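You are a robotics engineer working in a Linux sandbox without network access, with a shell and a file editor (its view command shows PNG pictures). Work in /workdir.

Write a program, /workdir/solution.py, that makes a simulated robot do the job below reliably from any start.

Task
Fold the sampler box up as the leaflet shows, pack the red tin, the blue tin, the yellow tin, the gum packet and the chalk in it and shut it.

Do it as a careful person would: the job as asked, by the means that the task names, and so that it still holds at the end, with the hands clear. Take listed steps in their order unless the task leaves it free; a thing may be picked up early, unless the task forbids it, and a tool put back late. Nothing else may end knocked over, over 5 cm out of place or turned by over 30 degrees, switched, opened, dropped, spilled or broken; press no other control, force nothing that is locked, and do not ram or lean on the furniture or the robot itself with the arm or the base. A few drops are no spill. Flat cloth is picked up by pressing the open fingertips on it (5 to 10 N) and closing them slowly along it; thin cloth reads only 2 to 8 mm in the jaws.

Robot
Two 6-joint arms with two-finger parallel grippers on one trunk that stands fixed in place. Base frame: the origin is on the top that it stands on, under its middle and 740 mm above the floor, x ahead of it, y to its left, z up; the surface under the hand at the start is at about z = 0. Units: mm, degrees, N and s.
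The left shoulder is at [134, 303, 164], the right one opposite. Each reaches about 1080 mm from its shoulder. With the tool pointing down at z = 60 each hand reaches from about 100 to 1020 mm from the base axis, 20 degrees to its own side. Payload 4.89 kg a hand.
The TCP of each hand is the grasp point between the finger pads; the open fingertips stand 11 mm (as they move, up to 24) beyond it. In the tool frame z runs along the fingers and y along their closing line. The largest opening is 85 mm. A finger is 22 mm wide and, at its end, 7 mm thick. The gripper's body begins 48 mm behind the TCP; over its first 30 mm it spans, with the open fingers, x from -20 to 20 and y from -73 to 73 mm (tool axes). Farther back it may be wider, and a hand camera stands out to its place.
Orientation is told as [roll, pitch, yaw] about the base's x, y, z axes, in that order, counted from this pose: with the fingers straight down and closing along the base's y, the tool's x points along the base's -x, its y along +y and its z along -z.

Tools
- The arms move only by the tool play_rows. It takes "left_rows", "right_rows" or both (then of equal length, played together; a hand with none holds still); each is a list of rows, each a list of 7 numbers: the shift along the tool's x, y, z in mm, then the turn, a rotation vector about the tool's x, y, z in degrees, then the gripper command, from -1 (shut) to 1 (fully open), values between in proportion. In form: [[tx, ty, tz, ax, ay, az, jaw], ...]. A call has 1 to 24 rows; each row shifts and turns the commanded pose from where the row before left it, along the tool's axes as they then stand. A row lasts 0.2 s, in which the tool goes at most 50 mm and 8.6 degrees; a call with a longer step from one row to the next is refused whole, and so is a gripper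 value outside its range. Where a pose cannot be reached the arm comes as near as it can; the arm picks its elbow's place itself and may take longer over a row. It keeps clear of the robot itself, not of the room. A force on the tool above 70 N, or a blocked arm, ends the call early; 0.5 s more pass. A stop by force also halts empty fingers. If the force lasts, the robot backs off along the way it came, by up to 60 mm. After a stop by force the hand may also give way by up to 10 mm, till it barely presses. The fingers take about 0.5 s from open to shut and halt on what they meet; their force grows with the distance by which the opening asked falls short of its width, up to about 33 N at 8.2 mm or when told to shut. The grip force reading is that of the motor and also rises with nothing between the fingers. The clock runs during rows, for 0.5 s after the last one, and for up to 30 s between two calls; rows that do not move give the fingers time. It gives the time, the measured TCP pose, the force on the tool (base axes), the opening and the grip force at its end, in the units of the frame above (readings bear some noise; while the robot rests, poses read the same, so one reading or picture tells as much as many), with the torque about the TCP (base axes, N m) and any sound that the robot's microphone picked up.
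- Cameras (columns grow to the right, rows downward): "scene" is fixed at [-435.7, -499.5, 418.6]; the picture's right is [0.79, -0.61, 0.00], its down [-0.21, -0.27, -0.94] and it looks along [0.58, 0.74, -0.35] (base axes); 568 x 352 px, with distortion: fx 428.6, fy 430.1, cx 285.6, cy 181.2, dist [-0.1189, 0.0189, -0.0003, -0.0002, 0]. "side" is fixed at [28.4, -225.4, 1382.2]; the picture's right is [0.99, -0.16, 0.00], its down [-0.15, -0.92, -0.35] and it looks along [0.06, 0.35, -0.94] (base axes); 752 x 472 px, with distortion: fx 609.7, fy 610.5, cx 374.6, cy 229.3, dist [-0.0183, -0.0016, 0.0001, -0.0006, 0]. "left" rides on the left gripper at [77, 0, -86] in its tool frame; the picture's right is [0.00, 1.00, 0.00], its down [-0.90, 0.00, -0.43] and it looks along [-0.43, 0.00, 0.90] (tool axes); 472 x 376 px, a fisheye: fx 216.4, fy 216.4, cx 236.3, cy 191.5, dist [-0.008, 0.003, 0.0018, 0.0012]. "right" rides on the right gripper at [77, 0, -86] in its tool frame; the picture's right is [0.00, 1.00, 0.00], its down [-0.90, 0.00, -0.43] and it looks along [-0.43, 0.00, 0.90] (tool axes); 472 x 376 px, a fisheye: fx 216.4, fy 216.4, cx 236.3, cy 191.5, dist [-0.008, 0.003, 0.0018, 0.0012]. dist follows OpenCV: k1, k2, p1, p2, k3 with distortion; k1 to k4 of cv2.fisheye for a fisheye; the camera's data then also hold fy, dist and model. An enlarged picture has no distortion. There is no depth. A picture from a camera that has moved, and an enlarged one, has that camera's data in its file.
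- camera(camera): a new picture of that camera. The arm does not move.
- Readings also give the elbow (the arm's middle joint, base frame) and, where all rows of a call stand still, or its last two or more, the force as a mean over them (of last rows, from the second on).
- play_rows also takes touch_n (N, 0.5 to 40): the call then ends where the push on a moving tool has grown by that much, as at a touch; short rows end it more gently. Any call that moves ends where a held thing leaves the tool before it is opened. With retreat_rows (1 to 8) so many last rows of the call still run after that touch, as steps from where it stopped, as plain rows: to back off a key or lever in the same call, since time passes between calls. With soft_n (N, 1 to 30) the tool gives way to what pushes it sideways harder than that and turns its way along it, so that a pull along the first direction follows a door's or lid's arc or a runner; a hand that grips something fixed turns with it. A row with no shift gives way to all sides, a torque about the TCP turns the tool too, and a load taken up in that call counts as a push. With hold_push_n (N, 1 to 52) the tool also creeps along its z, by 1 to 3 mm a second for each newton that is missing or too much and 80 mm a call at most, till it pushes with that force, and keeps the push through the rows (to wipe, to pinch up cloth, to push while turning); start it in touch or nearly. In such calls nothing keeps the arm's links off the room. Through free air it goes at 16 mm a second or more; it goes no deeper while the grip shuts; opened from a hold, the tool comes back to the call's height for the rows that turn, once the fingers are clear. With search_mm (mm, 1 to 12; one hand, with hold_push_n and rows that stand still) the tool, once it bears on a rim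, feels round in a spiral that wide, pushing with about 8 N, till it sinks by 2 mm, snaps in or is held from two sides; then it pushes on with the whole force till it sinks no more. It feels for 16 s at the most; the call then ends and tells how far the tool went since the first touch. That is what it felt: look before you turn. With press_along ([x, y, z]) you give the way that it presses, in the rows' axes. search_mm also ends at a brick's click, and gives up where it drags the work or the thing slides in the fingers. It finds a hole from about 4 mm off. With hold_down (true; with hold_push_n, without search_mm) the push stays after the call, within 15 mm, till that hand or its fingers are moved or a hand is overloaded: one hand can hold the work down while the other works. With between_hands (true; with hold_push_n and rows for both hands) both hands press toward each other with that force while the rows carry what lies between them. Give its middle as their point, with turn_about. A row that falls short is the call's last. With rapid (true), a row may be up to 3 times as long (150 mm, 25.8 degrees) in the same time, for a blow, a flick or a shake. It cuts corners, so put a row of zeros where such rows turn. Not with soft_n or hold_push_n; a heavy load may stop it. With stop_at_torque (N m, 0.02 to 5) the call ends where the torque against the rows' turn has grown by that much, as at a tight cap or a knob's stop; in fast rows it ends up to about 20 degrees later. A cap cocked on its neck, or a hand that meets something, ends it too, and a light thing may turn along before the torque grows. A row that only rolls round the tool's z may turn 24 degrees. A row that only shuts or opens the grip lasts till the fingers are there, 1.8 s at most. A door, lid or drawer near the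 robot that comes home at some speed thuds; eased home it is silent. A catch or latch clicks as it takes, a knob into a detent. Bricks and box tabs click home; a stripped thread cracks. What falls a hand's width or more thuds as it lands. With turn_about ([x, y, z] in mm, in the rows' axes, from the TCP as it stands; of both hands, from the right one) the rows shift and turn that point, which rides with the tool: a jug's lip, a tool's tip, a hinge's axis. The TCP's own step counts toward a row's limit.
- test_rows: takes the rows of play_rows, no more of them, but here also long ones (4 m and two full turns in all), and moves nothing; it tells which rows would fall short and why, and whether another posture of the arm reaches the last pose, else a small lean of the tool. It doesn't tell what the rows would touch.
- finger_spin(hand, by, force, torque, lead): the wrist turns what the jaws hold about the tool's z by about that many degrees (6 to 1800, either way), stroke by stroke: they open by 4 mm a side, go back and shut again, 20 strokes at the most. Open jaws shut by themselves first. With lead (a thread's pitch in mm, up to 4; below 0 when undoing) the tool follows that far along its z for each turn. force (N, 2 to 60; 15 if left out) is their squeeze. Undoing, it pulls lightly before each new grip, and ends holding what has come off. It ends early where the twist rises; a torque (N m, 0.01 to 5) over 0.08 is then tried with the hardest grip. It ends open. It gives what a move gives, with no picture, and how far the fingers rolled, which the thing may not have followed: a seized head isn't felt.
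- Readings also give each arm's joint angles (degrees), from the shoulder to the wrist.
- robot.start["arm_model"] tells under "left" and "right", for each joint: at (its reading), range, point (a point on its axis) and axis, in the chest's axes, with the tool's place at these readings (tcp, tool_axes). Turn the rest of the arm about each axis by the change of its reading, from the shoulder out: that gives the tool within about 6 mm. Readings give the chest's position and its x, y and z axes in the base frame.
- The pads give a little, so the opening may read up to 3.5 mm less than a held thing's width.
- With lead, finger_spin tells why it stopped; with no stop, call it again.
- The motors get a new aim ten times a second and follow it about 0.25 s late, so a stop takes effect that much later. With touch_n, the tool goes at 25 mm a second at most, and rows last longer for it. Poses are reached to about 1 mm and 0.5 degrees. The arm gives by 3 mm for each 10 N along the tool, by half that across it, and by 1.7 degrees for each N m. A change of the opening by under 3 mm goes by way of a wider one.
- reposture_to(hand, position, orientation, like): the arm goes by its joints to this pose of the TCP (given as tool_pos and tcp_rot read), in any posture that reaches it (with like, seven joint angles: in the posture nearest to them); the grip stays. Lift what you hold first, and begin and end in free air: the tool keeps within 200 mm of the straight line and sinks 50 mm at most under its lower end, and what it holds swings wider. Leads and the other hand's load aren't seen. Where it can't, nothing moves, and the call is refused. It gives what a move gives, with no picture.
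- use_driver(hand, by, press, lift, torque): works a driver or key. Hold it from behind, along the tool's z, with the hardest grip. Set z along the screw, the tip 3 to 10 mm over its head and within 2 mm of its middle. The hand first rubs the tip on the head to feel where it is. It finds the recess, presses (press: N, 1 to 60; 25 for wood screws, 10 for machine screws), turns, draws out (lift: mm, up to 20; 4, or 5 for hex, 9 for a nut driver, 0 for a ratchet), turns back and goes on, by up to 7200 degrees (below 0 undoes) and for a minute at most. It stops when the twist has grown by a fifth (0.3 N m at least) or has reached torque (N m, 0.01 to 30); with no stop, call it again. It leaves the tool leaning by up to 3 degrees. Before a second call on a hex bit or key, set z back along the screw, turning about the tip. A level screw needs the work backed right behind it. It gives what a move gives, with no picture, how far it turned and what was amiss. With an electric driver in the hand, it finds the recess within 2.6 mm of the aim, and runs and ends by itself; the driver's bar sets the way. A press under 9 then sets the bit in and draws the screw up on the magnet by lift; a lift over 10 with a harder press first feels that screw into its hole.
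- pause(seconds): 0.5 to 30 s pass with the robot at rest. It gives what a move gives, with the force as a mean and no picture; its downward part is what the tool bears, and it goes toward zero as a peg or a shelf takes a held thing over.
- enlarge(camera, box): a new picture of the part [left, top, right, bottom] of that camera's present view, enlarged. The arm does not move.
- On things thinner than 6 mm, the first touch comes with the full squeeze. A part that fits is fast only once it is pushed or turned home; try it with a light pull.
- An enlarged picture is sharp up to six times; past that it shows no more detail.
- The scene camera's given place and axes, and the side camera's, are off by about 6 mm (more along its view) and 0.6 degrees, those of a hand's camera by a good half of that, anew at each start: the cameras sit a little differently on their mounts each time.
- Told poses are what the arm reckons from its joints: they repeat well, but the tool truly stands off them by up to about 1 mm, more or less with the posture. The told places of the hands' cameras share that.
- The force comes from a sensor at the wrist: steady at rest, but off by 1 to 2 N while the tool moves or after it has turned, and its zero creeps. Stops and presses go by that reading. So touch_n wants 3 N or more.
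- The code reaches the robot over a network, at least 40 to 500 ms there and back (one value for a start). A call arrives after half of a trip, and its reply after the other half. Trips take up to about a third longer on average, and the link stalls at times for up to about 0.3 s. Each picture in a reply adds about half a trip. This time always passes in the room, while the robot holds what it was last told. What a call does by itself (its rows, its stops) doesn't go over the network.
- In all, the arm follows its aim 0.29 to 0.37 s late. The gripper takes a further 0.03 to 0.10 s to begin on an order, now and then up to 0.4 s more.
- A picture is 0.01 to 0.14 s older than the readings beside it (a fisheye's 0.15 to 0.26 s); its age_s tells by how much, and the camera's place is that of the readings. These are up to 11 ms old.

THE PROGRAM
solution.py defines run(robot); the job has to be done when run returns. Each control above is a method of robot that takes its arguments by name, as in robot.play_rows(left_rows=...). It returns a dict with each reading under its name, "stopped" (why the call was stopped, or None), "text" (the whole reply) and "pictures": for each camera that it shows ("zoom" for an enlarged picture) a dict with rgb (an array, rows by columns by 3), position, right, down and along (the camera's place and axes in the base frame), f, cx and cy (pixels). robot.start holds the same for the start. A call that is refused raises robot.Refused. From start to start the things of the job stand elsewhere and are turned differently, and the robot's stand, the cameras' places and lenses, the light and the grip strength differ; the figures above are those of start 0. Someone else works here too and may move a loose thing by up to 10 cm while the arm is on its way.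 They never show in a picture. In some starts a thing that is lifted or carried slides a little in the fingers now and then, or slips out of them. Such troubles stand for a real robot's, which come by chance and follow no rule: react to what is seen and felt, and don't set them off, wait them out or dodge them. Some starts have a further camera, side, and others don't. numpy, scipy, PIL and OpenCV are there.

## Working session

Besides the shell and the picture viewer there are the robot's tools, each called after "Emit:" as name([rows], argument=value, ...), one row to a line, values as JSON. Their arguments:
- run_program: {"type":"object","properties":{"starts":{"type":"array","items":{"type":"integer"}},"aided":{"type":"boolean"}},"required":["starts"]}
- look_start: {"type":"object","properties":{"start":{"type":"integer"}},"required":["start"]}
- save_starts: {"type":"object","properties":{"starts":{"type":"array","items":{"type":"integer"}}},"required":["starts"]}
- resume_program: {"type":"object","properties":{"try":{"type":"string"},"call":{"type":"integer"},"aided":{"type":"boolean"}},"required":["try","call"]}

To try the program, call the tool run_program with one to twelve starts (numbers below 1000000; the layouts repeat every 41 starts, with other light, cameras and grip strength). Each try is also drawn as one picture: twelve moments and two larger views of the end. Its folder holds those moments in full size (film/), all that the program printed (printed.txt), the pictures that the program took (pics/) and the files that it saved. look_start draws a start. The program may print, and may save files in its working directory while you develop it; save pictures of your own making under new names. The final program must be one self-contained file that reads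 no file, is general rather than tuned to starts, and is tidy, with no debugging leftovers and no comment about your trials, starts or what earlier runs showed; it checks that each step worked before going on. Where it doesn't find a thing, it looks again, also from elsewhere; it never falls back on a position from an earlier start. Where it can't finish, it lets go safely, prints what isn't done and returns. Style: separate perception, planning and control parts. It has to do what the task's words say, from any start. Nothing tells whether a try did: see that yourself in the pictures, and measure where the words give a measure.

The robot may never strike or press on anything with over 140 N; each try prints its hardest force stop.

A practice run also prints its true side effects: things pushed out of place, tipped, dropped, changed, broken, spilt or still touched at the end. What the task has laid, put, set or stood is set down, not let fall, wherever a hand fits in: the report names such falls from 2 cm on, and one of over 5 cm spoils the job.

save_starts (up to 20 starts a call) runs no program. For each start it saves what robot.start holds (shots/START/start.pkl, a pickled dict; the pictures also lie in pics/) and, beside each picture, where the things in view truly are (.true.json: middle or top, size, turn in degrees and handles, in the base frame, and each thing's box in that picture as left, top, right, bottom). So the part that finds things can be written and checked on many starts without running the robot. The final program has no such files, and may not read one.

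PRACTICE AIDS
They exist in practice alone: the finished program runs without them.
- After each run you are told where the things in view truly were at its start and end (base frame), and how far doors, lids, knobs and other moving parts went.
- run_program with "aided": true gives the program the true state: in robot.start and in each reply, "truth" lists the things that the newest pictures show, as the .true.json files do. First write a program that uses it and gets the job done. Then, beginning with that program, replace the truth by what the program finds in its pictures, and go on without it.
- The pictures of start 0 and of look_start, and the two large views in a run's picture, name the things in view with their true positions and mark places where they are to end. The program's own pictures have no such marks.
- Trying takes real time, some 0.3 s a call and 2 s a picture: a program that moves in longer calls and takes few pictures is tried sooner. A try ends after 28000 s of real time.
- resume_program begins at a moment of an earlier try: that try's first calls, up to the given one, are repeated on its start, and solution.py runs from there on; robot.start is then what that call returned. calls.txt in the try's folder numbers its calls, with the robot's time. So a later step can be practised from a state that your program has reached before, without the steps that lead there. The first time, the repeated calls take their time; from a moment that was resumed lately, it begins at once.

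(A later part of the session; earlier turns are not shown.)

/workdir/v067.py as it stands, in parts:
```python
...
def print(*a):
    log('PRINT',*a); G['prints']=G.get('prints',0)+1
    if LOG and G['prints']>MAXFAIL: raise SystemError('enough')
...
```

View /workdir/m.png

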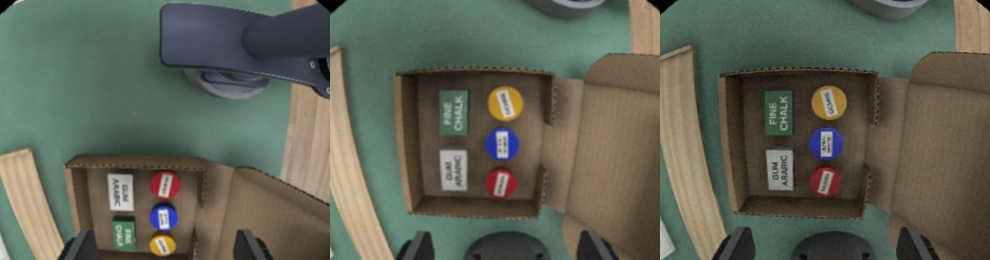

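Emit:
run_program(starts=[196,197,198,202,204,212,235,1003,20417,700001], aided=false)

```text
start 196: the program ran to its end; ended at 1296 s after 777 calls; force stops 0; side effects: none; picture: runs/068_start196/film.png
truly, at the start (base frame, mm): sampler box middle [79.0, 253.0, 2.0], turned 167.0 degrees; tin middle [254.0, 1.0, 18.0], turned 63.0 degrees; sampler box inside top [78.0, 252.0, 3.0], turned 167.0 degrees; tin middle [269.0, 69.0, 18.0], turned 78.0 degrees; tin middle [284.0, 137.0, 18.0], turned 93.0 degrees; gum packet middle [300.0, 213.0, 18.0], turned 78.0 degrees; chalk middle [318.0, 294.0, 18.0], turned 78.0 degrees; leaflet middle [530.0, 181.0, 133.0], turned -83.0 degrees; order board middle [286.0, 147.0, 7.0], turned 78.0 degrees; sampler box left back ear middle [159.0, 128.0, 2.0], turned to 0.0 degrees (shut 90.0, open 0.0); sampler box left lid wing middle [126.0, 28.0, 2.0], turned to 0.0 degrees (shut 90.0, open 0.0); sampler box left side middle [182.0, 230.0, 2.0], turned to 0.0 degrees (shut 90.0, open 0.0); tube socket middle [359.0, -230.0, 21.0], turned -90.0 degrees; sampler box left front ear middle [205.0, 335.0, 2.0], turned to -0.0 degrees (shut 90.0, open 0.0); yoke middle [284.0, -222.0, 16.0], turned -90.0 degrees; empty paint tube middle [189.0, -198.0, 45.0], turned -90.0 degrees
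truly, at the end (base frame, mm): sampler box middle [105.0, 209.0, 2.0], turned 172.0 degrees; tin middle [147.0, 169.0, 12.0], turned 145.0 degrees; sampler box inside top [105.0, 208.0, 3.0], turned 172.0 degrees; tin middle [99.0, 176.0, 12.0], turned 161.0 degrees; tin middle [51.0, 183.0, 12.0], turned 175.0 degrees; gum packet middle [145.0, 229.0, 12.0], turned 172.0 degrees; chalk middle [75.0, 239.0, 12.0], turned 172.0 degrees; sampler box lid middle [105.0, 205.0, 47.0], turned to 91.7 degrees (shut 90.0, open 0.0); sampler box left lid wing middle [182.0, 196.0, 28.0], turned to 87.7 degrees (shut 90.0, open 0.0); sampler box left side middle [186.0, 198.0, 26.0], turned to 89.4 degrees (shut 90.0, open 0.0); sampler box left back ear middle [148.0, 124.0, 26.0], turned to 90.0 degrees (shut 90.0, open 0.0); sampler box wall top middle [116.0, 287.0, 49.0], turned to 91.3 degrees (shut 90.0, open 0.0); sampler box back wall middle [94.0, 129.0, 26.0], turned to 90.5 degrees (shut 90.0, open 0.0); sampler box left front ear middle [168.0, 279.0, 26.0], turned to 89.6 degrees (shut 90.0, open 0.0); sampler box lid flap middle [115.0, 277.0, 24.0], turned to 97.8 degrees (shut 90.0, open 0.0); sampler box inner wall middle [116.0, 283.0, 26.0], turned to 87.9 degrees (shut 90.0, open 0.0)
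truly, parts that move: sampler box left back ear turns from 90 (shut) to 0 (open) degrees: 0 at the start, -11.2 to 145 on the way, 90 at the end; sampler box left lid wing turns from 90 (shut) to 0 (open) degrees: 0 at the start, 0 to 98 on the way, 87.7 at the end; sampler box left side turns from 90 (shut) to 0 (open) degrees: 0 at the start, 0 to 139.9 on the way, 89.4 at the end; sampler box left front ear turns from 90 (shut) to 0 (open) degrees: -0 at the start, -11.3 to 146.2 on the way, 89.6 at the end; sampler box inner wall turns from 90 (shut) to 0 (open) degrees: 0 at the start, 0 to 108.6 on the way, 87.9 at the end; sampler box wall top turns from 90 (shut) to 0 (open) degrees: -0 at the start, -0 to 97.3 on the way, 91.3 at the end; sampler box right back ear turns from 90 (shut) to 0 (open) degrees: 0 at the start, -20.3 to 144.6 on the way, 86.9 at the end; sampler box right side turns from 90 (shut) to 0 (open) degrees: 0 at the start, 0 to 143.5 on the way, 89.5 at the end
Trying again: the blue tin has been moved
The box is folded, packed and shut.

start 197: the program ran to its end; ended at 1278 s after 772 calls; force stops 0; side effects: none; picture: runs/068_start197/film.png
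truly, at the start (base frame, mm): sampler box middle [62.0, 257.0, 2.0], turned 162.0 degrees; tin middle [301.0, 76.0, 18.0], turned 80.0 degrees; sampler box inside top [62.0, 255.0, 3.0], turned 162.0 degrees; tin middle [295.0, 146.0, 18.0], turned 95.0 degrees; tin middle [289.0, 215.0, 18.0], turned 110.0 degrees; gum packet middle [282.0, 292.0, 18.0], turned 95.0 degrees; chalk middle [275.0, 375.0, 18.0], turned 95.0 degrees; leaflet middle [533.0, 187.0, 133.0], turned -95.0 degrees; order board middle [288.0, 225.0, 7.0], turned 95.0 degrees; tube socket middle [359.0, -230.0, 21.0], turned -90.0 degrees; yoke middle [284.0, -222.0, 16.0], turned -90.0 degrees; empty paint tube middle [189.0, -198.0, 45.0], turned -90.0 degrees; painting t-shirt middle [88.0, 674.0, 38.0], its own corners (two of the hem, then the upper outer ends) [[80.0, 754.0, 6.0], [91.0, 682.0, 5.0], [-10.0, 625.0, 5.0], [164.0, 729.0, 5.0]], the middle of its top edge [64.0, 586.0, 12.0], 20% lying open; sampler box left back ear middle [130.0, 124.0, 2.0], turned to 0.0 degrees (shut 90.0, open 0.0); sampler box left front ear middle [196.0, 326.0, 2.0], turned to -0.0 degrees (shut 90.0, open 0.0)
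truly, at the end (base frame, mm): sampler box middle [108.0, 214.0, 2.0], turned 172.0 degrees; tin middle [151.0, 174.0, 12.0], turned 161.0 degrees; sampler box inside top [108.0, 212.0, 3.0], turned 172.0 degrees; tin middle [103.0, 180.0, 12.0], turned 177.0 degrees; tin middle [53.0, 186.0, 12.0], turned -168.0 degrees; gum packet middle [147.0, 234.0, 12.0], turned 172.0 degrees; chalk middle [77.0, 243.0, 12.0], turned 172.0 degrees; sampler box lid middle [107.0, 209.0, 46.0], turned to 91.8 degrees (shut 90.0, open 0.0); sampler box left lid wing middle [185.0, 201.0, 28.0], turned to 87.7 degrees (shut 90.0, open 0.0); sampler box left side middle [189.0, 202.0, 26.0], turned to 89.4 degrees (shut 90.0, open 0.0); sampler box left back ear middle [151.0, 129.0, 26.0], turned to 90.0 degrees (shut 90.0, open 0.0); sampler box wall top middle [119.0, 292.0, 50.0], turned to 90.8 degrees (shut 90.0, open 0.0); sampler box back wall middle [96.0, 133.0, 26.0], turned to 90.5 degrees (shut 90.0, open 0.0); sampler box left front ear middle [171.0, 284.0, 26.0], turned to 89.6 degrees (shut 90.0, open 0.0); sampler box lid flap middle [118.0, 282.0, 24.0], turned to 95.9 degrees (shut 90.0, open 0.0); sampler box inner wall middle [119.0, 288.0, 26.0], turned to 88.3 degrees (shut 90.0, open 0.0)
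truly, parts that move: sampler box left back ear turns from 90 (shut) to 0 (open) degrees: 0 at the start, -16.8 to 143.5 on the way, 90 at the end; sampler box left front ear turns from 90 (shut) to 0 (open) degrees: -0 at the start, -16.8 to 145.8 on the way, 89.6 at the end; sampler box right back ear turns from 90 (shut) to 0 (open) degrees: 0 at the start, -13.3 to 144.2 on the way, 87.1 at the end; sampler box right lid wing turns from 90 (shut) to 0 (open) degrees: 0 at the start, 0 to 97.1 on the way, 87.5 at the end; sampler box right side turns from 90 (shut) to 0 (open) degrees: 0 at the start, 0 to 140.9 on the way, 89.4 at the end; sampler box back wall turns from 90 (shut) to 0 (open) degrees: -0 at the start, -0.9 to 90.5 on the way, 90.5 at the end; sampler box lid turns from 90 (shut) to 0 (open) degrees: -0 at the start, -1.4 to 91.8 on the way, 91.8 at the end; sampler box lid flap turns from 90 (shut) to 0 (open) degrees: 0 at the start, 0 to 163.7 on the way, 95.9 at the end
Trying again: a move was stopped: stopped in row 18 (right hand): the force on the tool changed by as much as was asked; the commanded pose now lies on the row's line, as far along as the tool got
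Trying again: a move was stopped: stopped in row 6 (right hand): the force on the tool changed by as much as was asked; the commanded pose now lies on the row's line, as far along as the tool got
The box is folded, packed and shut.

start 198: the program ran to its end; ended at 1526 s after 768 calls; force stops 0; side effects: none; picture: runs/068_start198/film.png
truly, at the start (base frame, mm): sampler box middle [91.0, 249.0, 2.0], turned 163.0 degrees; tin middle [307.0, 416.0, 18.0], turned -102.0 degrees; sampler box inside top [91.0, 248.0, 3.0], turned 163.0 degrees; tin middle [311.0, 346.0, 18.0], turned -87.0 degrees; tin middle [315.0, 276.0, 18.0], turned -72.0 degrees; gum packet middle [319.0, 199.0, 18.0], turned -87.0 degrees; chalk middle [324.0, 116.0, 18.0], turned -87.0 degrees; leaflet middle [522.0, 229.0, 133.0], turned -98.0 degrees; order board middle [315.0, 266.0, 7.0], turned -87.0 degrees; sampler box left back ear middle [161.0, 117.0, 2.0], turned to 0.0 degrees (shut 90.0, open 0.0); tube socket middle [359.0, -230.0, 21.0], turned -90.0 degrees; sampler box left side middle [192.0, 218.0, 2.0], turned to 0.0 degrees (shut 90.0, open 0.0); sampler box left lid wing middle [120.0, 21.0, 2.0], turned to 0.0 degrees (shut 90.0, open 0.0); yoke middle [284.0, -222.0, 16.0], turned -90.0 degrees; empty paint tube middle [189.0, -198.0, 45.0], turned -90.0 degrees; sampler box left front ear middle [224.0, 320.0, 2.0], turned to -0.0 degrees (shut 90.0, open 0.0)
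truly, at the end (base frame, mm): sampler box middle [106.0, 211.0, 2.0], turned 172.0 degrees; sampler box inside top [106.0, 209.0, 3.0], turned 172.0 degrees; tin middle [147.0, 171.0, 12.0], turned 10.0 degrees; gum packet middle [75.0, 240.0, 12.0], turned -8.0 degrees; chalk middle [144.0, 230.0, 12.0], turned -8.0 degrees; sampler box lid middle [106.0, 206.0, 46.0], turned to 92.0 degrees (shut 90.0, open 0.0); sampler box left lid wing middle [183.0, 197.0, 28.0], turned to 87.7 degrees (shut 90.0, open 0.0); sampler box left side middle [187.0, 199.0, 26.0], turned to 89.4 degrees (shut 90.0, open 0.0); sampler box left back ear middle [149.0, 125.0, 26.0], turned to 90.0 degrees (shut 90.0, open 0.0); sampler box wall top middle [118.0, 288.0, 50.0], turned to 89.9 degrees (shut 90.0, open 0.0); sampler box back wall middle [95.0, 130.0, 26.0], turned to 90.5 degrees (shut 90.0, open 0.0); sampler box left front ear middle [170.0, 281.0, 26.0], turned to 89.6 degrees (shut 90.0, open 0.0); sampler box lid flap middle [116.0, 278.0, 24.0], turned to 99.4 degrees (shut 90.0, open 0.0); sampler box inner wall middle [117.0, 285.0, 26.0], turned to 89.2 degrees (shut 90.0, open 0.0); sampler box front wall middle [118.0, 292.0, 26.0], turned to 89.4 degrees (shut 90.0, open 0.0); sampler box right back ear middle [41.0, 141.0, 26.0], turned to 90.0 degrees (shut 90.0, open 0.0)
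truly, parts that move: sampler box left back ear turns from 90 (shut) to 0 (open) degrees: 0 at the start, -13.7 to 144.9 on the way, 90 at the end; sampler box left side turns from 90 (shut) to 0 (open) degrees: 0 at the start, 0 to 141.1 on the way, 89.4 at the end; sampler box left lid wing turns from 90 (shut) to 0 (open) degrees: 0 at the start, 0 to 95.2 on the way, 87.7 at the end; sampler box left front ear turns from 90 (shut) to 0 (open) degrees: -0 at the start, -13.7 to 147.5 on the way, 89.6 at the end; sampler box right back ear turns from 90 (shut) to 0 (open) degrees: 0 at the start, -13.9 to 143.6 on the way, 90 at the end; sampler box right lid wing turns from 90 (shut) to 0 (open) degrees: 0 at the start, 0 to 95.2 on the way, 87.7 at the end; sampler box right side turns from 90 (shut) to 0 (open) degrees: 0 at the start, -0.1 to 141.2 on the way, 89.3 at the end; sampler box back wall turns from 90 (shut) to 0 (open) degrees: -0 at the start, -0.8 to 90.5 on the way, 90.5 at the end
The box is folded, packed and shut.

start 202: the program ran to its end; ended at 1486 s after 731 calls; force stops 0; side effects: none; picture: runs/068_start202/film.png
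truly, at the start (base frame, mm): sampler box middle [55.0, 200.0, 2.0], turned 144.0 degrees; tin middle [291.0, 147.0, 18.0], turned 75.0 degrees; sampler box inside top [54.0, 198.0, 3.0], turned 144.0 degrees; tin middle [291.0, 217.0, 18.0], turned 90.0 degrees; tin middle [291.0, 287.0, 18.0], turned 105.0 degrees; gum packet middle [291.0, 364.0, 18.0], turned 90.0 degrees; chalk middle [291.0, 447.0, 18.0], turned 90.0 degrees; leaflet middle [459.0, 269.0, 133.0], turned -90.0 degrees; painting t-shirt middle [88.0, 674.0, 38.0], its own corners (two of the hem, then the upper outer ends) [[80.0, 754.0, 6.0], [91.0, 682.0, 5.0], [-10.0, 625.0, 5.0], [164.0, 729.0, 5.0]], the middle of its top edge [64.0, 586.0, 12.0], 20% lying open; tube socket middle [359.0, -230.0, 21.0], turned -90.0 degrees; basket middle [79.0, 678.0, 35.0], turned 180.0 degrees; order board middle [291.0, 297.0, 7.0], turned 90.0 degrees; yoke middle [284.0, -222.0, 16.0], turned -90.0 degrees; sampler box left front ear middle [204.0, 224.0, 2.0], turned to -0.0 degrees (shut 90.0, open 0.0); empty paint tube middle [189.0, -198.0, 45.0], turned -90.0 degrees
truly, at the end (base frame, mm): sampler box middle [103.0, 214.0, 2.0], turned 171.0 degrees; tin middle [144.0, 172.0, 12.0], turned 156.0 degrees; sampler box inside top [103.0, 212.0, 3.0], turned 171.0 degrees; tin middle [98.0, 180.0, 12.0], turned 170.0 degrees; tin middle [50.0, 189.0, 12.0], turned -174.0 degrees; gum packet middle [140.0, 232.0, 12.0], turned 171.0 degrees; chalk middle [72.0, 245.0, 12.0], turned 171.0 degrees; sampler box lid middle [103.0, 209.0, 47.0], turned to 91.7 degrees (shut 90.0, open 0.0); sampler box left lid wing middle [180.0, 200.0, 28.0], turned to 87.7 degrees (shut 90.0, open 0.0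); sampler box left side middle [184.0, 201.0, 26.0], turned to 89.4 degrees (shut 90.0, open 0.0); sampler box left back ear middle [146.0, 128.0, 26.0], turned to 90.0 degrees (shut 90.0, open 0.0); sampler box wall top middle [115.0, 291.0, 50.0], turned to 90.9 degrees (shut 90.0, open 0.0); sampler box back wall middle [91.0, 133.0, 26.0], turned to 90.5 degrees (shut 90.0, open 0.0); sampler box left front ear middle [167.0, 283.0, 26.0], turned to 89.6 degrees (shut 90.0, open 0.0); sampler box lid flap middle [114.0, 281.0, 25.0], turned to 99.7 degrees (shut 90.0, open 0.0); sampler box inner wall middle [115.0, 287.0, 26.0], turned to 88.3 degrees (shut 90.0, open 0.0)
truly, parts that move: sampler box left front ear turns from 90 (shut) to 0 (open) degrees: -0 at the start, -15 to 148.5 on the way, 89.6 at the end; sampler box left side turns from 90 (shut) to 0 (open) degrees: -0 at the start, -0 to 141.7 on the way, 89.4 at the end; sampler box left back ear turns from 90 (shut) to 0 (open) degrees: 0 at the start, -15 to 143.7 on the way, 90 at the end; sampler box back wall turns from 90 (shut) to 0 (open) degrees: -0 at the start, -0.7 to 90.5 on the way, 90.5 at the end; sampler box front wall turns from 90 (shut) to 0 (open) degrees: -0 at the start, -0 to 90 on the way, 89.4 at the end; sampler box wall top turns from 90 (shut) to 0 (open) degrees: -0 at the start, -0 to 97.4 on the way, 90.9 at the end; sampler box left lid wing turns from 90 (shut) to 0 (open) degrees: 0 at the start, 0 to 97.1 on the way, 87.7 at the end; sampler box inner wall turns from 90 (shut) to 0 (open) degrees: 0 at the start, 0 to 109.2 on the way, 88.3 at the end
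The box is folded, packed and shut.

start 204: the program ran to its end; ended at 1315 s after 767 calls; force stops 0; side effects: none; picture: runs/068_start204/film.png
truly, at the start (base frame, mm): sampler box middle [82.0, 220.0, 2.0], turned 169.0 degrees; tin middle [301.0, 380.0, 18.0], turned -102.0 degrees; sampler box inside top [82.0, 218.0, 3.0], turned 169.0 degrees; tin middle [305.0, 310.0, 18.0], turned -87.0 degrees; tin middle [309.0, 240.0, 18.0], turned -72.0 degrees; gum packet middle [313.0, 163.0, 18.0], turned -87.0 degrees; chalk middle [318.0, 80.0, 18.0], turned -87.0 degrees; leaflet middle [492.0, 246.0, 133.0], turned -93.0 degrees; order board middle [309.0, 230.0, 7.0], turned -87.0 degrees; tube socket middle [359.0, -230.0, 21.0], turned -90.0 degrees; sampler box left back ear middle [166.0, 96.0, 2.0], turned to 0.0 degrees (shut 90.0, open 0.0); yoke middle [284.0, -222.0, 16.0], turned -90.0 degrees; painting t-shirt middle [88.0, 674.0, 38.0], its own corners (two of the hem, then the upper outer ends) [[80.0, 754.0, 6.0], [91.0, 682.0, 5.0], [-10.0, 625.0, 5.0], [164.0, 729.0, 5.0]], the middle of its top edge [64.0, 586.0, 12.0], 20% lying open; empty paint tube middle [189.0, -198.0, 45.0], turned -90.0 degrees; sampler box left lid wing middle [136.0, -4.0, 2.0], turned to 0.0 degrees (shut 90.0, open 0.0); sampler box left side middle [186.0, 200.0, 2.0], turned to 0.0 degrees (shut 90.0, open 0.0)
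truly, at the end (base frame, mm): sampler box middle [105.0, 209.0, 2.0], turned 171.0 degrees; tin middle [51.0, 182.0, 12.0], turned -20.0 degrees; sampler box inside top [105.0, 207.0, 3.0], turned 171.0 degrees; tin middle [95.0, 175.0, 12.0], turned -5.0 degrees; tin middle [145.0, 167.0, 12.0], turned 10.0 degrees; gum packet middle [73.0, 238.0, 12.0], turned -9.0 degrees; chalk middle [145.0, 227.0, 12.0], turned -9.0 degrees; sampler box lid middle [104.0, 204.0, 46.0], turned to 92.2 degrees (shut 90.0, open 0.0); sampler box left lid wing middle [181.0, 195.0, 27.0], turned to 87.8 degrees (shut 90.0, open 0.0); sampler box left side middle [186.0, 196.0, 26.0], turned to 89.5 degrees (shut 90.0, open 0.0); sampler box left back ear middle [147.0, 123.0, 26.0], turned to 90.0 degrees (shut 90.0, open 0.0); sampler box wall top middle [117.0, 286.0, 50.0], turned to 90.7 degrees (shut 90.0, open 0.0); sampler box back wall middle [93.0, 128.0, 26.0], turned to 90.5 degrees (shut 90.0, open 0.0); sampler box left front ear middle [169.0, 278.0, 26.0], turned to 89.6 degrees (shut 90.0, open 0.0); sampler box lid flap middle [115.0, 276.0, 23.0], turned to 98.6 degrees (shut 90.0, open 0.0); sampler box inner wall middle [116.0, 283.0, 26.0], turned to 88.5 degrees (shut 90.0, open 0.0)
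truly, parts that move: sampler box left back ear turns from 90 (shut) to 0 (open) degrees: 0 at the start, -10.9 to 143.9 on the way, 90 at the end; sampler box left lid wing turns from 90 (shut) to 0 (open) degrees: 0 at the start, 0 to 97.7 on the way, 87.8 at the end; sampler box left side turns from 90 (shut) to 0 (open) degrees: 0 at the start, 0 to 139.8 on the way, 89.5 at the end; sampler box right back ear turns from 90 (shut) to 0 (open) degrees: 0 at the start, -17 to 145.8 on the way, 87.1 at the end; sampler box right side turns from 90 (shut) to 0 (open) degrees: 0 at the start, 0 to 142.2 on the way, 89.8 at the end; sampler box back wall turns from 90 (shut) to 0 (open) degrees: -0 at the start, -0.8 to 90.5 on the way, 90.5 at the end; sampler box right lid wing turns from 90 (shut) to 0 (open) degrees: 0 at the start, 0 to 97.1 on the way, 87.6 at the end; sampler box lid turns from 90 (shut) to 0 (open) degrees: 0 at the start, -1.4 to 92.2 on the way, 92.2 at the end
The box is folded, packed and shut.

start 212: the program ran to its end; ended at 1449 s after 809 calls; force stops 0; side effects: none; picture: runs/068_start212/film.png
truly, at the start (base frame, mm): sampler box middle [146.0, 199.0, 2.0], turned 174.0 degrees; tin middle [359.0, 404.0, 18.0], turned -110.0 degrees; sampler box inside top [146.0, 197.0, 3.0], turned 174.0 degrees; tin middle [354.0, 334.0, 18.0], turned -95.0 degrees; tin middle [348.0, 264.0, 18.0], turned -80.0 degrees; gum packet middle [342.0, 187.0, 18.0], turned -95.0 degrees; chalk middle [335.0, 105.0, 18.0], turned -95.0 degrees; sampler box left back ear middle [240.0, 83.0, 2.0], turned to 0.0 degrees (shut 90.0, open 0.0); sampler box left lid wing middle [219.0, -19.0, 2.0], turned to 0.0 degrees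 (shut 90.0, open 0.0); leaflet middle [601.0, 241.0, 133.0], turned -97.0 degrees; sampler box left side middle [251.0, 188.0, 2.0], turned to 0.0 degrees (shut 90.0, open 0.0); order board middle [347.0, 254.0, 7.0], turned -95.0 degrees; empty paint tube middle [239.0, -198.0, 45.0], turned -90.0 degrees; tube socket middle [409.0, -230.0, 21.0], turned -90.0 degrees; yoke middle [334.0, -222.0, 16.0], turned -90.0 degrees; sampler box back wall middle [135.0, 94.0, 2.0], turned to -0.0 degrees (shut 90.0, open 0.0)
truly, at the end (base frame, mm): sampler box middle [106.0, 210.0, 2.0], turned 172.0 degrees; tin middle [53.0, 184.0, 12.0], turned -28.0 degrees; sampler box inside top [106.0, 209.0, 3.0], turned 172.0 degrees; tin middle [100.0, 178.0, 12.0], turned -14.0 degrees; tin middle [146.0, 172.0, 12.0], turned 2.0 degrees; gum packet middle [74.0, 241.0, 12.0], turned -8.0 degrees; chalk middle [143.0, 231.0, 12.0], turned -8.0 degrees; sampler box lid middle [105.0, 206.0, 46.0], turned to 92.1 degrees (shut 90.0, open 0.0); sampler box left lid wing middle [183.0, 197.0, 27.0], turned to 87.8 degrees (shut 90.0, open 0.0); sampler box left side middle [187.0, 199.0, 26.0], turned to 89.5 degrees (shut 90.0, open 0.0); sampler box left back ear middle [150.0, 126.0, 26.0], turned to 90.0 degrees (shut 90.0, open 0.0); sampler box wall top middle [117.0, 288.0, 50.0], turned to 87.0 degrees (shut 90.0, open 0.0); sampler box back wall middle [95.0, 130.0, 26.0], turned to 90.5 degrees (shut 90.0, open 0.0); sampler box left front ear middle [169.0, 281.0, 26.0], turned to 89.6 degrees (shut 90.0, open 0.0); sampler box inner wall middle [116.0, 284.0, 26.0], turned to 92.2 degrees (shut 90.0, open 0.0); sampler box lid flap middle [115.0, 278.0, 23.0], turned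 to 97.2 degrees (shut 90.0, open 0.0)
truly, parts that move: sampler box left back ear turns from 90 (shut) to 0 (open) degrees: 0 at the start, -12.6 to 145.8 on the way, 90 at the end; sampler box left lid wing turns from 90 (shut) to 0 (open) degrees: 0 at the start, 0 to 96.6 on the way, 87.8 at the end; sampler box left side turns from 90 (shut) to 0 (open) degrees: 0 at the start, 0 to 140.6 on the way, 89.5 at the end; sampler box back wall turns from 90 (shut) to 0 (open) degrees: -0 at the start, -1.1 to 90.5 on the way, 90.5 at the end; sampler box right back ear turns from 90 (shut) to 0 (open) degrees: 0 at the start, -17.1 to 146 on the way, 86.5 at the end; sampler box right side turns from 90 (shut) to 0 (open) degrees: 0 at the start, 0 to 142.3 on the way, 89.1 at the end; sampler box right lid wing turns from 90 (shut) to 0 (open) degrees: 0 at the start, 0 to 95.8 on the way, 87 at the end; sampler box lid turns from 90 (shut) to 0 (open) degrees: 0 at the start, -1.2 to 92.1 on the way, 92.1 at the end
Trying again: the box has been moved
Trying again: the box has been moved
The box is folded, packed and shut.

start 235: the program ran to its end; ended at 1434 s after 766 calls; force stops 0; side effects: none; picture: runs/068_start235/film.png
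truly, at the start (base frame, mm): sampler box middle [104.0, 264.0, 2.0], turned 167.0 degrees; tin middle [343.0, 461.0, 18.0], turned -113.0 degrees; sampler box inside top [103.0, 262.0, 3.0], turned 167.0 degrees; tin middle [334.0, 391.0, 18.0], turned -98.0 degrees; tin middle [325.0, 322.0, 18.0], turned -83.0 degrees; gum packet middle [315.0, 246.0, 18.0], turned -98.0 degrees; chalk middle [304.0, 163.0, 18.0], turned -98.0 degrees; leaflet middle [564.0, 255.0, 133.0], turned -94.0 degrees; order board middle [324.0, 312.0, 7.0], turned -98.0 degrees; sampler box left front ear middle [230.0, 345.0, 2.0], turned to -0.0 degrees (shut 90.0, open 0.0); sampler box inner wall middle [139.0, 420.0, 2.0], turned to 0.0 degrees (shut 90.0, open 0.0); sampler box wall top middle [133.0, 394.0, 2.0], turned to -0.0 degrees (shut 90.0, open 0.0); tube socket middle [409.0, -180.0, 21.0], turned -90.0 degrees; sampler box front wall middle [127.0, 367.0, 2.0], turned to -0.0 degrees (shut 90.0, open 0.0); yoke middle [334.0, -172.0, 16.0], turned -90.0 degrees; painting t-shirt middle [138.0, 724.0, 38.0], its own corners (two of the hem, then the upper outer ends) [[130.0, 804.0, 6.0], [141.0, 732.0, 5.0], [40.0, 675.0, 5.0], [214.0, 779.0, 5.0]], the middle of its top edge [114.0, 636.0, 12.0], 20% lying open
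truly, at the end (base frame, mm): sampler box middle [107.0, 210.0, 2.0], turned 173.0 degrees; tin middle [55.0, 183.0, 12.0], turned -32.0 degrees; sampler box inside top [106.0, 209.0, 3.0], turned 173.0 degrees; tin middle [101.0, 178.0, 12.0], turned -16.0 degrees; tin middle [147.0, 173.0, 12.0], turned 1.0 degrees; gum packet middle [75.0, 241.0, 12.0], turned -8.0 degrees; chalk middle [144.0, 233.0, 12.0], turned -7.0 degrees; sampler box lid middle [106.0, 206.0, 46.0], turned to 91.9 degrees (shut 90.0, open 0.0); sampler box left lid wing middle [184.0, 198.0, 28.0], turned to 87.7 degrees (shut 90.0, open 0.0); sampler box left side middle [188.0, 200.0, 26.0], turned to 89.4 degrees (shut 90.0, open 0.0); sampler box left back ear middle [151.0, 126.0, 26.0], turned to 90.0 degrees (shut 90.0, open 0.0); sampler box wall top middle [117.0, 288.0, 50.0], turned to 90.9 degrees (shut 90.0, open 0.0); sampler box back wall middle [96.0, 130.0, 26.0], turned to 90.5 degrees (shut 90.0, open 0.0); sampler box left front ear middle [169.0, 281.0, 26.0], turned to 89.6 degrees (shut 90.0, open 0.0); sampler box lid flap middle [115.0, 278.0, 24.0], turned to 98.0 degrees (shut 90.0, open 0.0); sampler box inner wall middle [116.0, 284.0, 26.0], turned to 88.2 degrees (shut 90.0, open 0.0)
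truly, parts that move: sampler box left front ear turns from 90 (shut) to 0 (open) degrees: -0 at the start, -14 to 145.4 on the way, 89.6 at the end; sampler box inner wall turns from 90 (shut) to 0 (open) degrees: 0 at the start, 0 to 109.2 on the way, 88.2 at the end; sampler box wall top turns from 90 (shut) to 0 (open) degrees: -0 at the start, -0 to 96.8 on the way, 90.9 at the end; sampler box front wall turns from 90 (shut) to 0 (open) degrees: -0 at the start, -0 to 90.7 on the way, 89.4 at the end; sampler box right back ear turns from 90 (shut) to 0 (open) degrees: 0 at the start, -18.2 to 145.2 on the way, 90 at the end; sampler box right side turns from 90 (shut) to 0 (open) degrees: 0 at the start, 0 to 142.7 on the way, 89.5 at the end; sampler box right lid wing turns from 90 (shut) to 0 (open) degrees: 0 at the start, 0 to 99.4 on the way, 87.7 at the end; sampler box back wall turns from 90 (shut) to 0 (open) degrees: -0 at the start, -1.8 to 90.5 on the way, 90.5 at the end
Trying again: the box has been moved
The box is folded, packed and shut.

start 1003: the program ran to its end; ended at 1240 s after 742 calls; force stops 0; side effects: none; picture: runs/068_start1003/film.png
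truly, at the start (base frame, mm): sampler box middle [55.0, 267.0, 2.0], turned -179.0 degrees; tin middle [302.0, 372.0, 18.0], turned -115.0 degrees; sampler box inside top [55.0, 265.0, 3.0], turned -179.0 degrees; tin middle [290.0, 303.0, 18.0], turned -100.0 degrees; tin middle [278.0, 234.0, 18.0], turned -85.0 degrees; gum packet middle [266.0, 158.0, 18.0], turned -100.0 degrees; chalk middle [252.0, 76.0, 18.0], turned -100.0 degrees; leaflet middle [473.0, 233.0, 133.0], turned -88.0 degrees; order board middle [277.0, 224.0, 7.0], turned -100.0 degrees; sampler box left back ear middle [162.0, 163.0, 2.0], turned to 0.0 degrees (shut 90.0, open 0.0)
truly, at the end (base frame, mm): sampler box middle [106.0, 211.0, 2.0], turned 171.0 degrees; tin middle [51.0, 184.0, 12.0], turned -34.0 degrees; sampler box inside top [105.0, 209.0, 3.0], turned 171.0 degrees; tin middle [99.0, 175.0, 12.0], turned -18.0 degrees; tin middle [145.0, 169.0, 12.0], turned -3.0 degrees; gum packet middle [75.0, 240.0, 12.0], turned -9.0 degrees; chalk middle [143.0, 229.0, 12.0], turned -9.0 degrees; sampler box lid middle [105.0, 206.0, 46.0], turned to 91.9 degrees (shut 90.0, open 0.0); sampler box left lid wing middle [182.0, 197.0, 28.0], turned to 87.7 degrees (shut 90.0, open 0.0); sampler box left side middle [186.0, 198.0, 26.0], turned to 89.4 degrees (shut 90.0, open 0.0); sampler box left back ear middle [148.0, 125.0, 26.0], turned to 90.0 degrees (shut 90.0, open 0.0); sampler box wall top middle [118.0, 288.0, 50.0], turned to 90.4 degrees (shut 90.0, open 0.0); sampler box back wall middle [93.0, 130.0, 26.0], turned to 90.5 degrees (shut 90.0, open 0.0); sampler box left front ear middle [170.0, 280.0, 26.0], turned to 89.6 degrees (shut 90.0, open 0.0); sampler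 box lid flap middle [116.0, 278.0, 24.0], turned to 99.7 degrees (shut 90.0, open 0.0); sampler box inner wall middle [117.0, 285.0, 26.0], turned to 88.7 degrees (shut 90.0, open 0.0)
truly, parts that move: sampler box left back ear turns from 90 (shut) to 0 (open) degrees: 0 at the start, -12.4 to 145 on the way, 90 at the end; sampler box right back ear turns from 90 (shut) to 0 (open) degrees: 0 at the start, -16 to 145.6 on the way, 86.9 at the end; sampler box right side turns from 90 (shut) to 0 (open) degrees: 0 at the start, 0 to 141.9 on the way, 89.4 at the end; sampler box right lid wing turns from 90 (shut) to 0 (open) degrees: 0 at the start, 0 to 94.9 on the way, 87.2 at the end; sampler box back wall turns from 90 (shut) to 0 (open) degrees: -0 at the start, -1.4 to 90.5 on the way, 90.5 at the end; sampler box right front ear turns from 90 (shut) to 0 (open) degrees: -0 at the start, -16.1 to 145.7 on the way, 89.6 at the end; sampler box lid turns from 90 (shut) to 0 (open) degrees: 0 at the start, -1.2 to 91.9 on the way, 91.9 at the end; sampler box front wall turns from 90 (shut) to 0 (open) degrees: -0 at the start, -0 to 91.3 on the way, 89.4 at the end
The box is folded, packed and shut.

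start 20417: the program ran to its end; ended at 1407 s after 745 calls; force stops 0; side effects: none; picture: runs/068_start20417/film.png
truly, at the start (base frame, mm): sampler box middle [82.0, 220.0, 2.0], turned 169.0 degrees; tin middle [301.0, 380.0, 18.0], turned -102.0 degrees; sampler box inside top [82.0, 218.0, 3.0], turned 169.0 degrees; tin middle [305.0, 310.0, 18.0], turned -87.0 degrees; tin middle [309.0, 240.0, 18.0], turned -72.0 degrees; gum packet middle [313.0, 163.0, 18.0], turned -87.0 degrees; chalk middle [318.0, 80.0, 18.0], turned -87.0 degrees; leaflet middle [492.0, 246.0, 133.0], turned -93.0 degrees; painting t-shirt middle [88.0, 674.0, 38.0], its own corners (two of the hem, then the upper outer ends) [[80.0, 754.0, 6.0], [91.0, 682.0, 5.0], [-10.0, 625.0, 5.0], [164.0, 729.0, 5.0]], the middle of its top edge [64.0, 586.0, 12.0], 20% lying open; basket middle [79.0, 678.0, 35.0], turned 180.0 degrees; order board middle [309.0, 230.0, 7.0], turned -87.0 degrees; tube socket middle [359.0, -230.0, 21.0], turned -90.0 degrees; sampler box left back ear middle [166.0, 96.0, 2.0], turned to 0.0 degrees (shut 90.0, open 0.0); yoke middle [284.0, -222.0, 16.0], turned -90.0 degrees; sampler box left side middle [186.0, 200.0, 2.0], turned to 0.0 degrees (shut 90.0, open 0.0); sampler box left lid wing middle [136.0, -4.0, 2.0], turned to 0.0 degrees (shut 90.0, open 0.0)
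truly, at the end (base frame, mm): sampler box middle [105.0, 210.0, 2.0], turned 172.0 degrees; sampler box inside top [105.0, 208.0, 3.0], turned 172.0 degrees; tin middle [98.0, 178.0, 12.0], turned -5.0 degrees; tin middle [145.0, 170.0, 12.0], turned 10.0 degrees; gum packet middle [74.0, 240.0, 12.0], turned -8.0 degrees; chalk middle [144.0, 229.0, 12.0], turned -8.0 degrees; sampler box lid middle [105.0, 205.0, 47.0], turned to 91.3 degrees (shut 90.0, open 0.0); sampler box left lid wing middle [182.0, 196.0, 29.0], turned to 87.7 degrees (shut 90.0, open 0.0); sampler box left side middle [186.0, 198.0, 26.0], turned to 89.4 degrees (shut 90.0, open 0.0); sampler box left back ear middle [148.0, 124.0, 26.0], turned to 90.0 degrees (shut 90.0, open 0.0); sampler box wall top middle [117.0, 287.0, 50.0], turned to 90.4 degrees (shut 90.0, open 0.0); sampler box back wall middle [93.0, 129.0, 26.0], turned to 90.5 degrees (shut 90.0, open 0.0); sampler box left front ear middle [169.0, 280.0, 26.0], turned to 89.6 degrees (shut 90.0, open 0.0); sampler box lid flap middle [115.0, 277.0, 25.0], turned to 97.6 degrees (shut 90.0, open 0.0); sampler box inner wall middle [116.0, 284.0, 26.0], turned to 88.7 degrees (shut 90.0, open 0.0); sampler box front wall middle [117.0, 291.0, 26.0], turned to 89.4 degrees (shut 90.0, open 0.0)
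truly, parts that move: sampler box left back ear turns from 90 (shut) to 0 (open) degrees: 0 at the start, -12.1 to 143.5 on the way, 90 at the end; sampler box left side turns from 90 (shut) to 0 (open) degrees: 0 at the start, 0 to 140.3 on the way, 89.4 at the end; sampler box left lid wing turns from 90 (shut) to 0 (open) degrees: 0 at the start, 0 to 96.3 on the way, 87.7 at the end; sampler box back wall turns from 90 (shut) to 0 (open) degrees: -0 at the start, -1.1 to 90.5 on the way, 90.5 at the end; sampler box lid turns from 90 (shut) to 0 (open) degrees: 0 at the start, -1.5 to 91.3 on the way, 91.3 at the end; sampler box right back ear turns from 90 (shut) to 0 (open) degrees: 0 at the start, -15.7 to 144.7 on the way, 86.8 at the end; sampler box left front ear turns from 90 (shut) to 0 (open) degrees: -0 at the start, -12.1 to 147.8 on the way, 89.6 at the end; sampler box right side turns from 90 (shut) to 0 (open) degrees: 0 at the start, 0 to 141.8 on the way, 89.4 at the end
The box is folded, packed and shut.

start 700001: the program ran to its end; ended at 1523 s after 788 calls; force stops 0; side effects: none; picture: runs/068_start700001/film.png
truly, at the start (base frame, mm): sampler box middle [66.0, 191.0, 2.0], turned 169.0 degrees; tin middle [324.0, 572.0, 18.0], turned -112.0 degrees; sampler box inside top [65.0, 189.0, 3.0], turned 169.0 degrees; tin middle [315.0, 503.0, 18.0], turned -97.0 degrees; tin middle [306.0, 433.0, 18.0], turned -82.0 degrees; gum packet middle [296.0, 357.0, 18.0], turned -97.0 degrees; chalk middle [285.0, 275.0, 18.0], turned -97.0 degrees; leaflet middle [547.0, 239.0, 133.0], turned -99.0 degrees; sampler box left back ear middle [150.0, 68.0, 2.0], turned to 0.0 degrees (shut 90.0, open 0.0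); sampler box left side middle [169.0, 171.0, 2.0], turned to 0.0 degrees (shut 90.0, open 0.0); painting t-shirt middle [88.0, 674.0, 38.0], its own corners (two of the hem, then the upper outer ends) [[80.0, 754.0, 6.0], [91.0, 682.0, 5.0], [-10.0, 625.0, 5.0], [164.0, 729.0, 5.0]], the middle of its top edge [64.0, 586.0, 12.0], 20% lying open; tube socket middle [359.0, -230.0, 21.0], turned -90.0 degrees; basket middle [79.0, 678.0, 35.0], turned 180.0 degrees; sampler box left lid wing middle [121.0, -33.0, 2.0], turned to 0.0 degrees (shut 90.0, open 0.0); yoke middle [284.0, -222.0, 16.0], turned -90.0 degrees; empty paint tube middle [189.0, -198.0, 45.0], turned -90.0 degrees
truly, at the end (base frame, mm): sampler box middle [107.0, 210.0, 2.0], turned 172.0 degrees; sampler box inside top [107.0, 208.0, 3.0], turned 172.0 degrees; gum packet middle [73.0, 240.0, 12.0], turned -8.0 degrees; chalk middle [145.0, 231.0, 12.0], turned -7.0 degrees; sampler box lid middle [107.0, 206.0, 46.0], turned to 92.1 degrees (shut 90.0, open 0.0); sampler box left lid wing middle [184.0, 197.0, 28.0], turned to 87.7 degrees (shut 90.0, open 0.0); sampler box left side middle [188.0, 199.0, 26.0], turned to 89.5 degrees (shut 90.0, open 0.0); sampler box left back ear middle [151.0, 125.0, 26.0], turned to 90.0 degrees (shut 90.0, open 0.0); sampler box wall top middle [118.0, 288.0, 50.0], turned to 90.9 degrees (shut 90.0, open 0.0); sampler box back wall middle [96.0, 129.0, 26.0], turned to 90.5 degrees (shut 90.0, open 0.0); sampler box left front ear middle [170.0, 281.0, 26.0], turned to 89.6 degrees (shut 90.0, open 0.0); sampler box lid flap middle [116.0, 277.0, 24.0], turned to 99.4 degrees (shut 90.0, open 0.0); sampler box inner wall middle [117.0, 284.0,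 26.0], turned to 88.2 degrees (shut 90.0, open 0.0); sampler box front wall middle [118.0, 291.0, 26.0], turned to 89.4 degrees (shut 90.0, open 0.0); sampler box right back ear middle [43.0, 140.0, 26.0], turned to 90.0 degrees (shut 90.0, open 0.0); sampler box right lid wing middle [30.0, 218.0, 28.0], turned to 87.8 degrees (shut 90.0, open 0.0)
truly, parts that move: sampler box left back ear turns from 90 (shut) to 0 (open) degrees: 0 at the start, -13.7 to 145.2 on the way, 90 at the end; sampler box left side turns from 90 (shut) to 0 (open) degrees: 0 at the start, 0 to 141.1 on the way, 89.5 at the end; sampler box left lid wing turns from 90 (shut) to 0 (open) degrees: 0 at the start, 0 to 94.2 on the way, 87.7 at the end; sampler box left front ear turns from 90 (shut) to 0 (open) degrees: -0 at the start, -13.8 to 146.7 on the way, 89.6 at the end; sampler box front wall turns from 90 (shut) to 0 (open) degrees: -0 at the start, -0 to 90.7 on the way, 89.4 at the end; sampler box wall top turns from 90 (shut) to 0 (open) degrees: -0 at the start, -0 to 97.1 on the way, 90.9 at the end; sampler box inner wall turns from 90 (shut) to 0 (open) degrees: 0 at the start, 0 to 108.6 on the way, 88.2 at the end; sampler box right side turns from 90 (shut) to 0 (open) degrees: 0 at the start, -0.1 to 141.8 on the way, 89.5 at the end
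The box is folded, packed and shut.
```

```bash
cd /workdir && cmp solution.py clean.py && wc -l solution.py && ls runs | tail -15 && for s in 198 20417 700001; do echo == $s; ls runs/068_start$s; ls runs/068_start$s/pics | tail -14; cat runs/068_start$s/printed.txt; done
```

```text
1830 solution.py
067_start185
067_start187
067_start191
067_start193
067_start195
068_start1003
068_start196
068_start197
068_start198
068_start202
068_start204
068_start20417
068_start212
068_start235
068_start700001
== 198
calls.txt
film
film.png
pics
printed.txt
solution.py
788_right.json
788_right.png
810_left.json
810_left.png
811_right.json
811_right.png
814_left.json
814_left.png
815_right.json
815_right.png
829_left.json
829_left.png
830_right.json
830_right.png
The box is folded, packed and shut.
== 20417
calls.txt
film
film.png
pics
printed.txt
solution.py
768_right.json
768_right.png
787_left.json
787_left.png
788_right.json
788_right.png
791_left.json
791_left.png
792_right.json
792_right.png
807_left.json
807_left.png
808_right.json
808_right.png
The box is folded, packed and shut.
== 700001
calls.txt
film
film.png
pics
printed.txt
solution.py
807_right.json
807_right.png
831_left.json
831_left.png
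832_right.json
832_right.png
835_left.json
835_left.png
836_right.json
836_right.png
851_left.json
851_left.png
852_right.json
852_right.png
The box is folded, packed and shut.
```

```bash
cd /workdir && grep -n -i -E "open\(|imwrite|\.save|truth|debug|pickle|start [0-9]|trial|earlier run" solution.py | head -20; sed -n 1,60p solution.py
```

```text
351:        trial, mounts = unpack(x)
352:        points = rim_points(trial)
425:def search_angles(box, views, trials):
426:    """The crease angles, out of these trials, that the views bear out best."""
427:    names = list({lower for trial in trials for name in trial for lower in hanging_on(name)})
428:    return max((box._replace(angles={**box.angles, **trial}) for trial in trials),
429:               key=lambda trial: edge_evidence(trial, views, names))
432:def relocate(box, views, edge, trials):
433:    """What the views show of the box, or None. `trials` holds angles to try for the creases in doubt."""
435:        return search_angles(guess, views, trials) if trials else guess
1378:    def survey(self, trials=()):
1383:            box = relocate(self.box, self.eyes.look(), self.edge, trials)
1647:        trials = ([ROLLED] + every({"front": range(0, 57, 4), "top": [0], "inner": [0]})
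1651:                   lambda: self.survey(trials))
"""Fold the sampler box, pack the five things in it and shut it.

Parts: geometry, perception, planning, control, and the job that joins them.
Lengths are in mm, angles in degrees, forces in N.
"""
import heapq
import itertools
from collections import namedtuple

import cv2
import numpy as np
from scipy import ndimage, optimize
from scipy.spatial.transform import Rotation

# ----------------------------------------------------------------------------
# Geometry
# ----------------------------------------------------------------------------

X, Y, Z = np.eye(3)
HANDS = ("left", "right")
OTHER = {"left": "right", "right": "left"}
FINGERS_DOWN = np.diag([-1.0, 1.0, -1.0])
WIDEST = 85.0
HALF_FINGER = 11.0

# A TCP place, the tool's axes as columns, and the opening of the jaws.
Pose = namedtuple("Pose", "p R gap")


class Trouble(Exception):
    """A step cannot be done, or did not work."""


def sin(a):
    return np.sin(np.radians(a))


def cos(a):
    return np.cos(np.radians(a))


def dot(a, b):
    return (a * b).sum(-1)


def wrap(a, period=360):
    return (a + period / 2) % period - period / 2


def bearing(a):
    return np.array([cos(a), sin(a), 0.0])


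def turn(axis, angle):
    return cv2.Rodrigues(np.asarray(axis, float) * np.radians(angle))[0]


def tool_axes(yaw, lean=0, toward=0):
    """Fingers down and turned by yaw, then the wrist leant toward a bearing."""
    return turn(bearing(toward + 90), lean) @ turn(Z, yaw) @ FINGERS_DOWN
```

```bash
cd /workdir && python3 - <<'E'
import glob,os,cv2,numpy as np
rows=[]
starts=[196,197,198,202,204,212,235,1003,20417,700001]
tiles=[]
for s in starts:
    fs=sorted(glob.glob(f'runs/068_start{s}/pics/*.png'),key=lambda f:int(os.path.basename(f).split('_')[0]))
    names=[os.path.basename(f) for f in fs]
    print(s,names[-16:])
E
```

```text
196 ['757_right.png', '760_right.png', '764_left.png', '765_right.png', '780_left.png', '781_right.png', '785_left.png', '786_right.png', '792_left.png', '793_right.png', '816_left.png', '817_right.png', '820_left.png', '821_right.png', '836_left.png', '837_right.png']
197 ['756_left.png', '757_right.png', '780_left.png', '781_right.png', '784_left.png', '785_right.png', '795_left.png', '796_right.png', '799_left.png', '800_right.png', '813_left.png', '814_right.png', '817_left.png', '818_right.png', '831_left.png', '832_right.png']
198 ['751_right.png', '755_right.png', '760_left.png', '761_right.png', '776_left.png', '777_right.png', '781_left.png', '782_right.png', '787_left.png', '788_right.png', '810_left.png', '811_right.png', '814_left.png', '815_right.png', '829_left.png', '830_right.png']
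202 ['715_right.png', '718_right.png', '722_left.png', '723_right.png', '737_left.png', '739_right.png', '743_left.png', '744_right.png', '749_left.png', '750_right.png', '773_left.png', '774_right.png', '777_left.png', '778_right.png', '792_left.png', '793_right.png']
204 ['748_right.png', '752_right.png', '756_left.png', '757_right.png', '772_left.png', '773_right.png', '777_left.png', '778_right.png', '784_left.png', '785_right.png', '807_left.png', '808_right.png', '811_left.png', '812_right.png', '827_left.png', '828_right.png']
212 ['793_right.png', '796_right.png', '800_left.png', '801_right.png', '817_left.png', '818_right.png', '822_left.png', '823_right.png', '828_left.png', '829_right.png', '853_left.png', '854_right.png', '857_left.png', '858_right.png', '870_left.png', '871_right.png']
235 ['750_right.png', '753_right.png', '757_left.png', '758_right.png', '774_left.png', '775_right.png', '779_left.png', '780_right.png', '785_left.png', '786_right.png', '810_left.png', '811_right.png', '814_left.png', '815_right.png', '826_left.png', '827_right.png']
1003 ['723_right.png', '727_right.png', '731_left.png', '732_right.png', '747_left.png', '748_right.png', '752_left.png', '753_right.png', '759_left.png', '760_right.png', '781_left.png', '782_right.png', '785_left.png', '786_right.png', '799_left.png', '800_right.png']
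20417 ['731_right.png', '735_right.png', '739_left.png', '740_right.png', '755_left.png', '756_right.png', '760_left.png', '761_right.png', '767_left.png', '768_right.png', '787_left.png', '788_right.png', '791_left.png', '792_right.png', '807_left.png', '808_right.png']
700001 ['770_right.png', '775_right.png', '779_left.png', '780_right.png', '795_left.png', '796_right.png', '800_left.png', '801_right.png', '806_left.png', '807_right.png', '831_left.png', '832_right.png', '835_left.png', '836_right.png', '851_left.png', '852_right.png']
```

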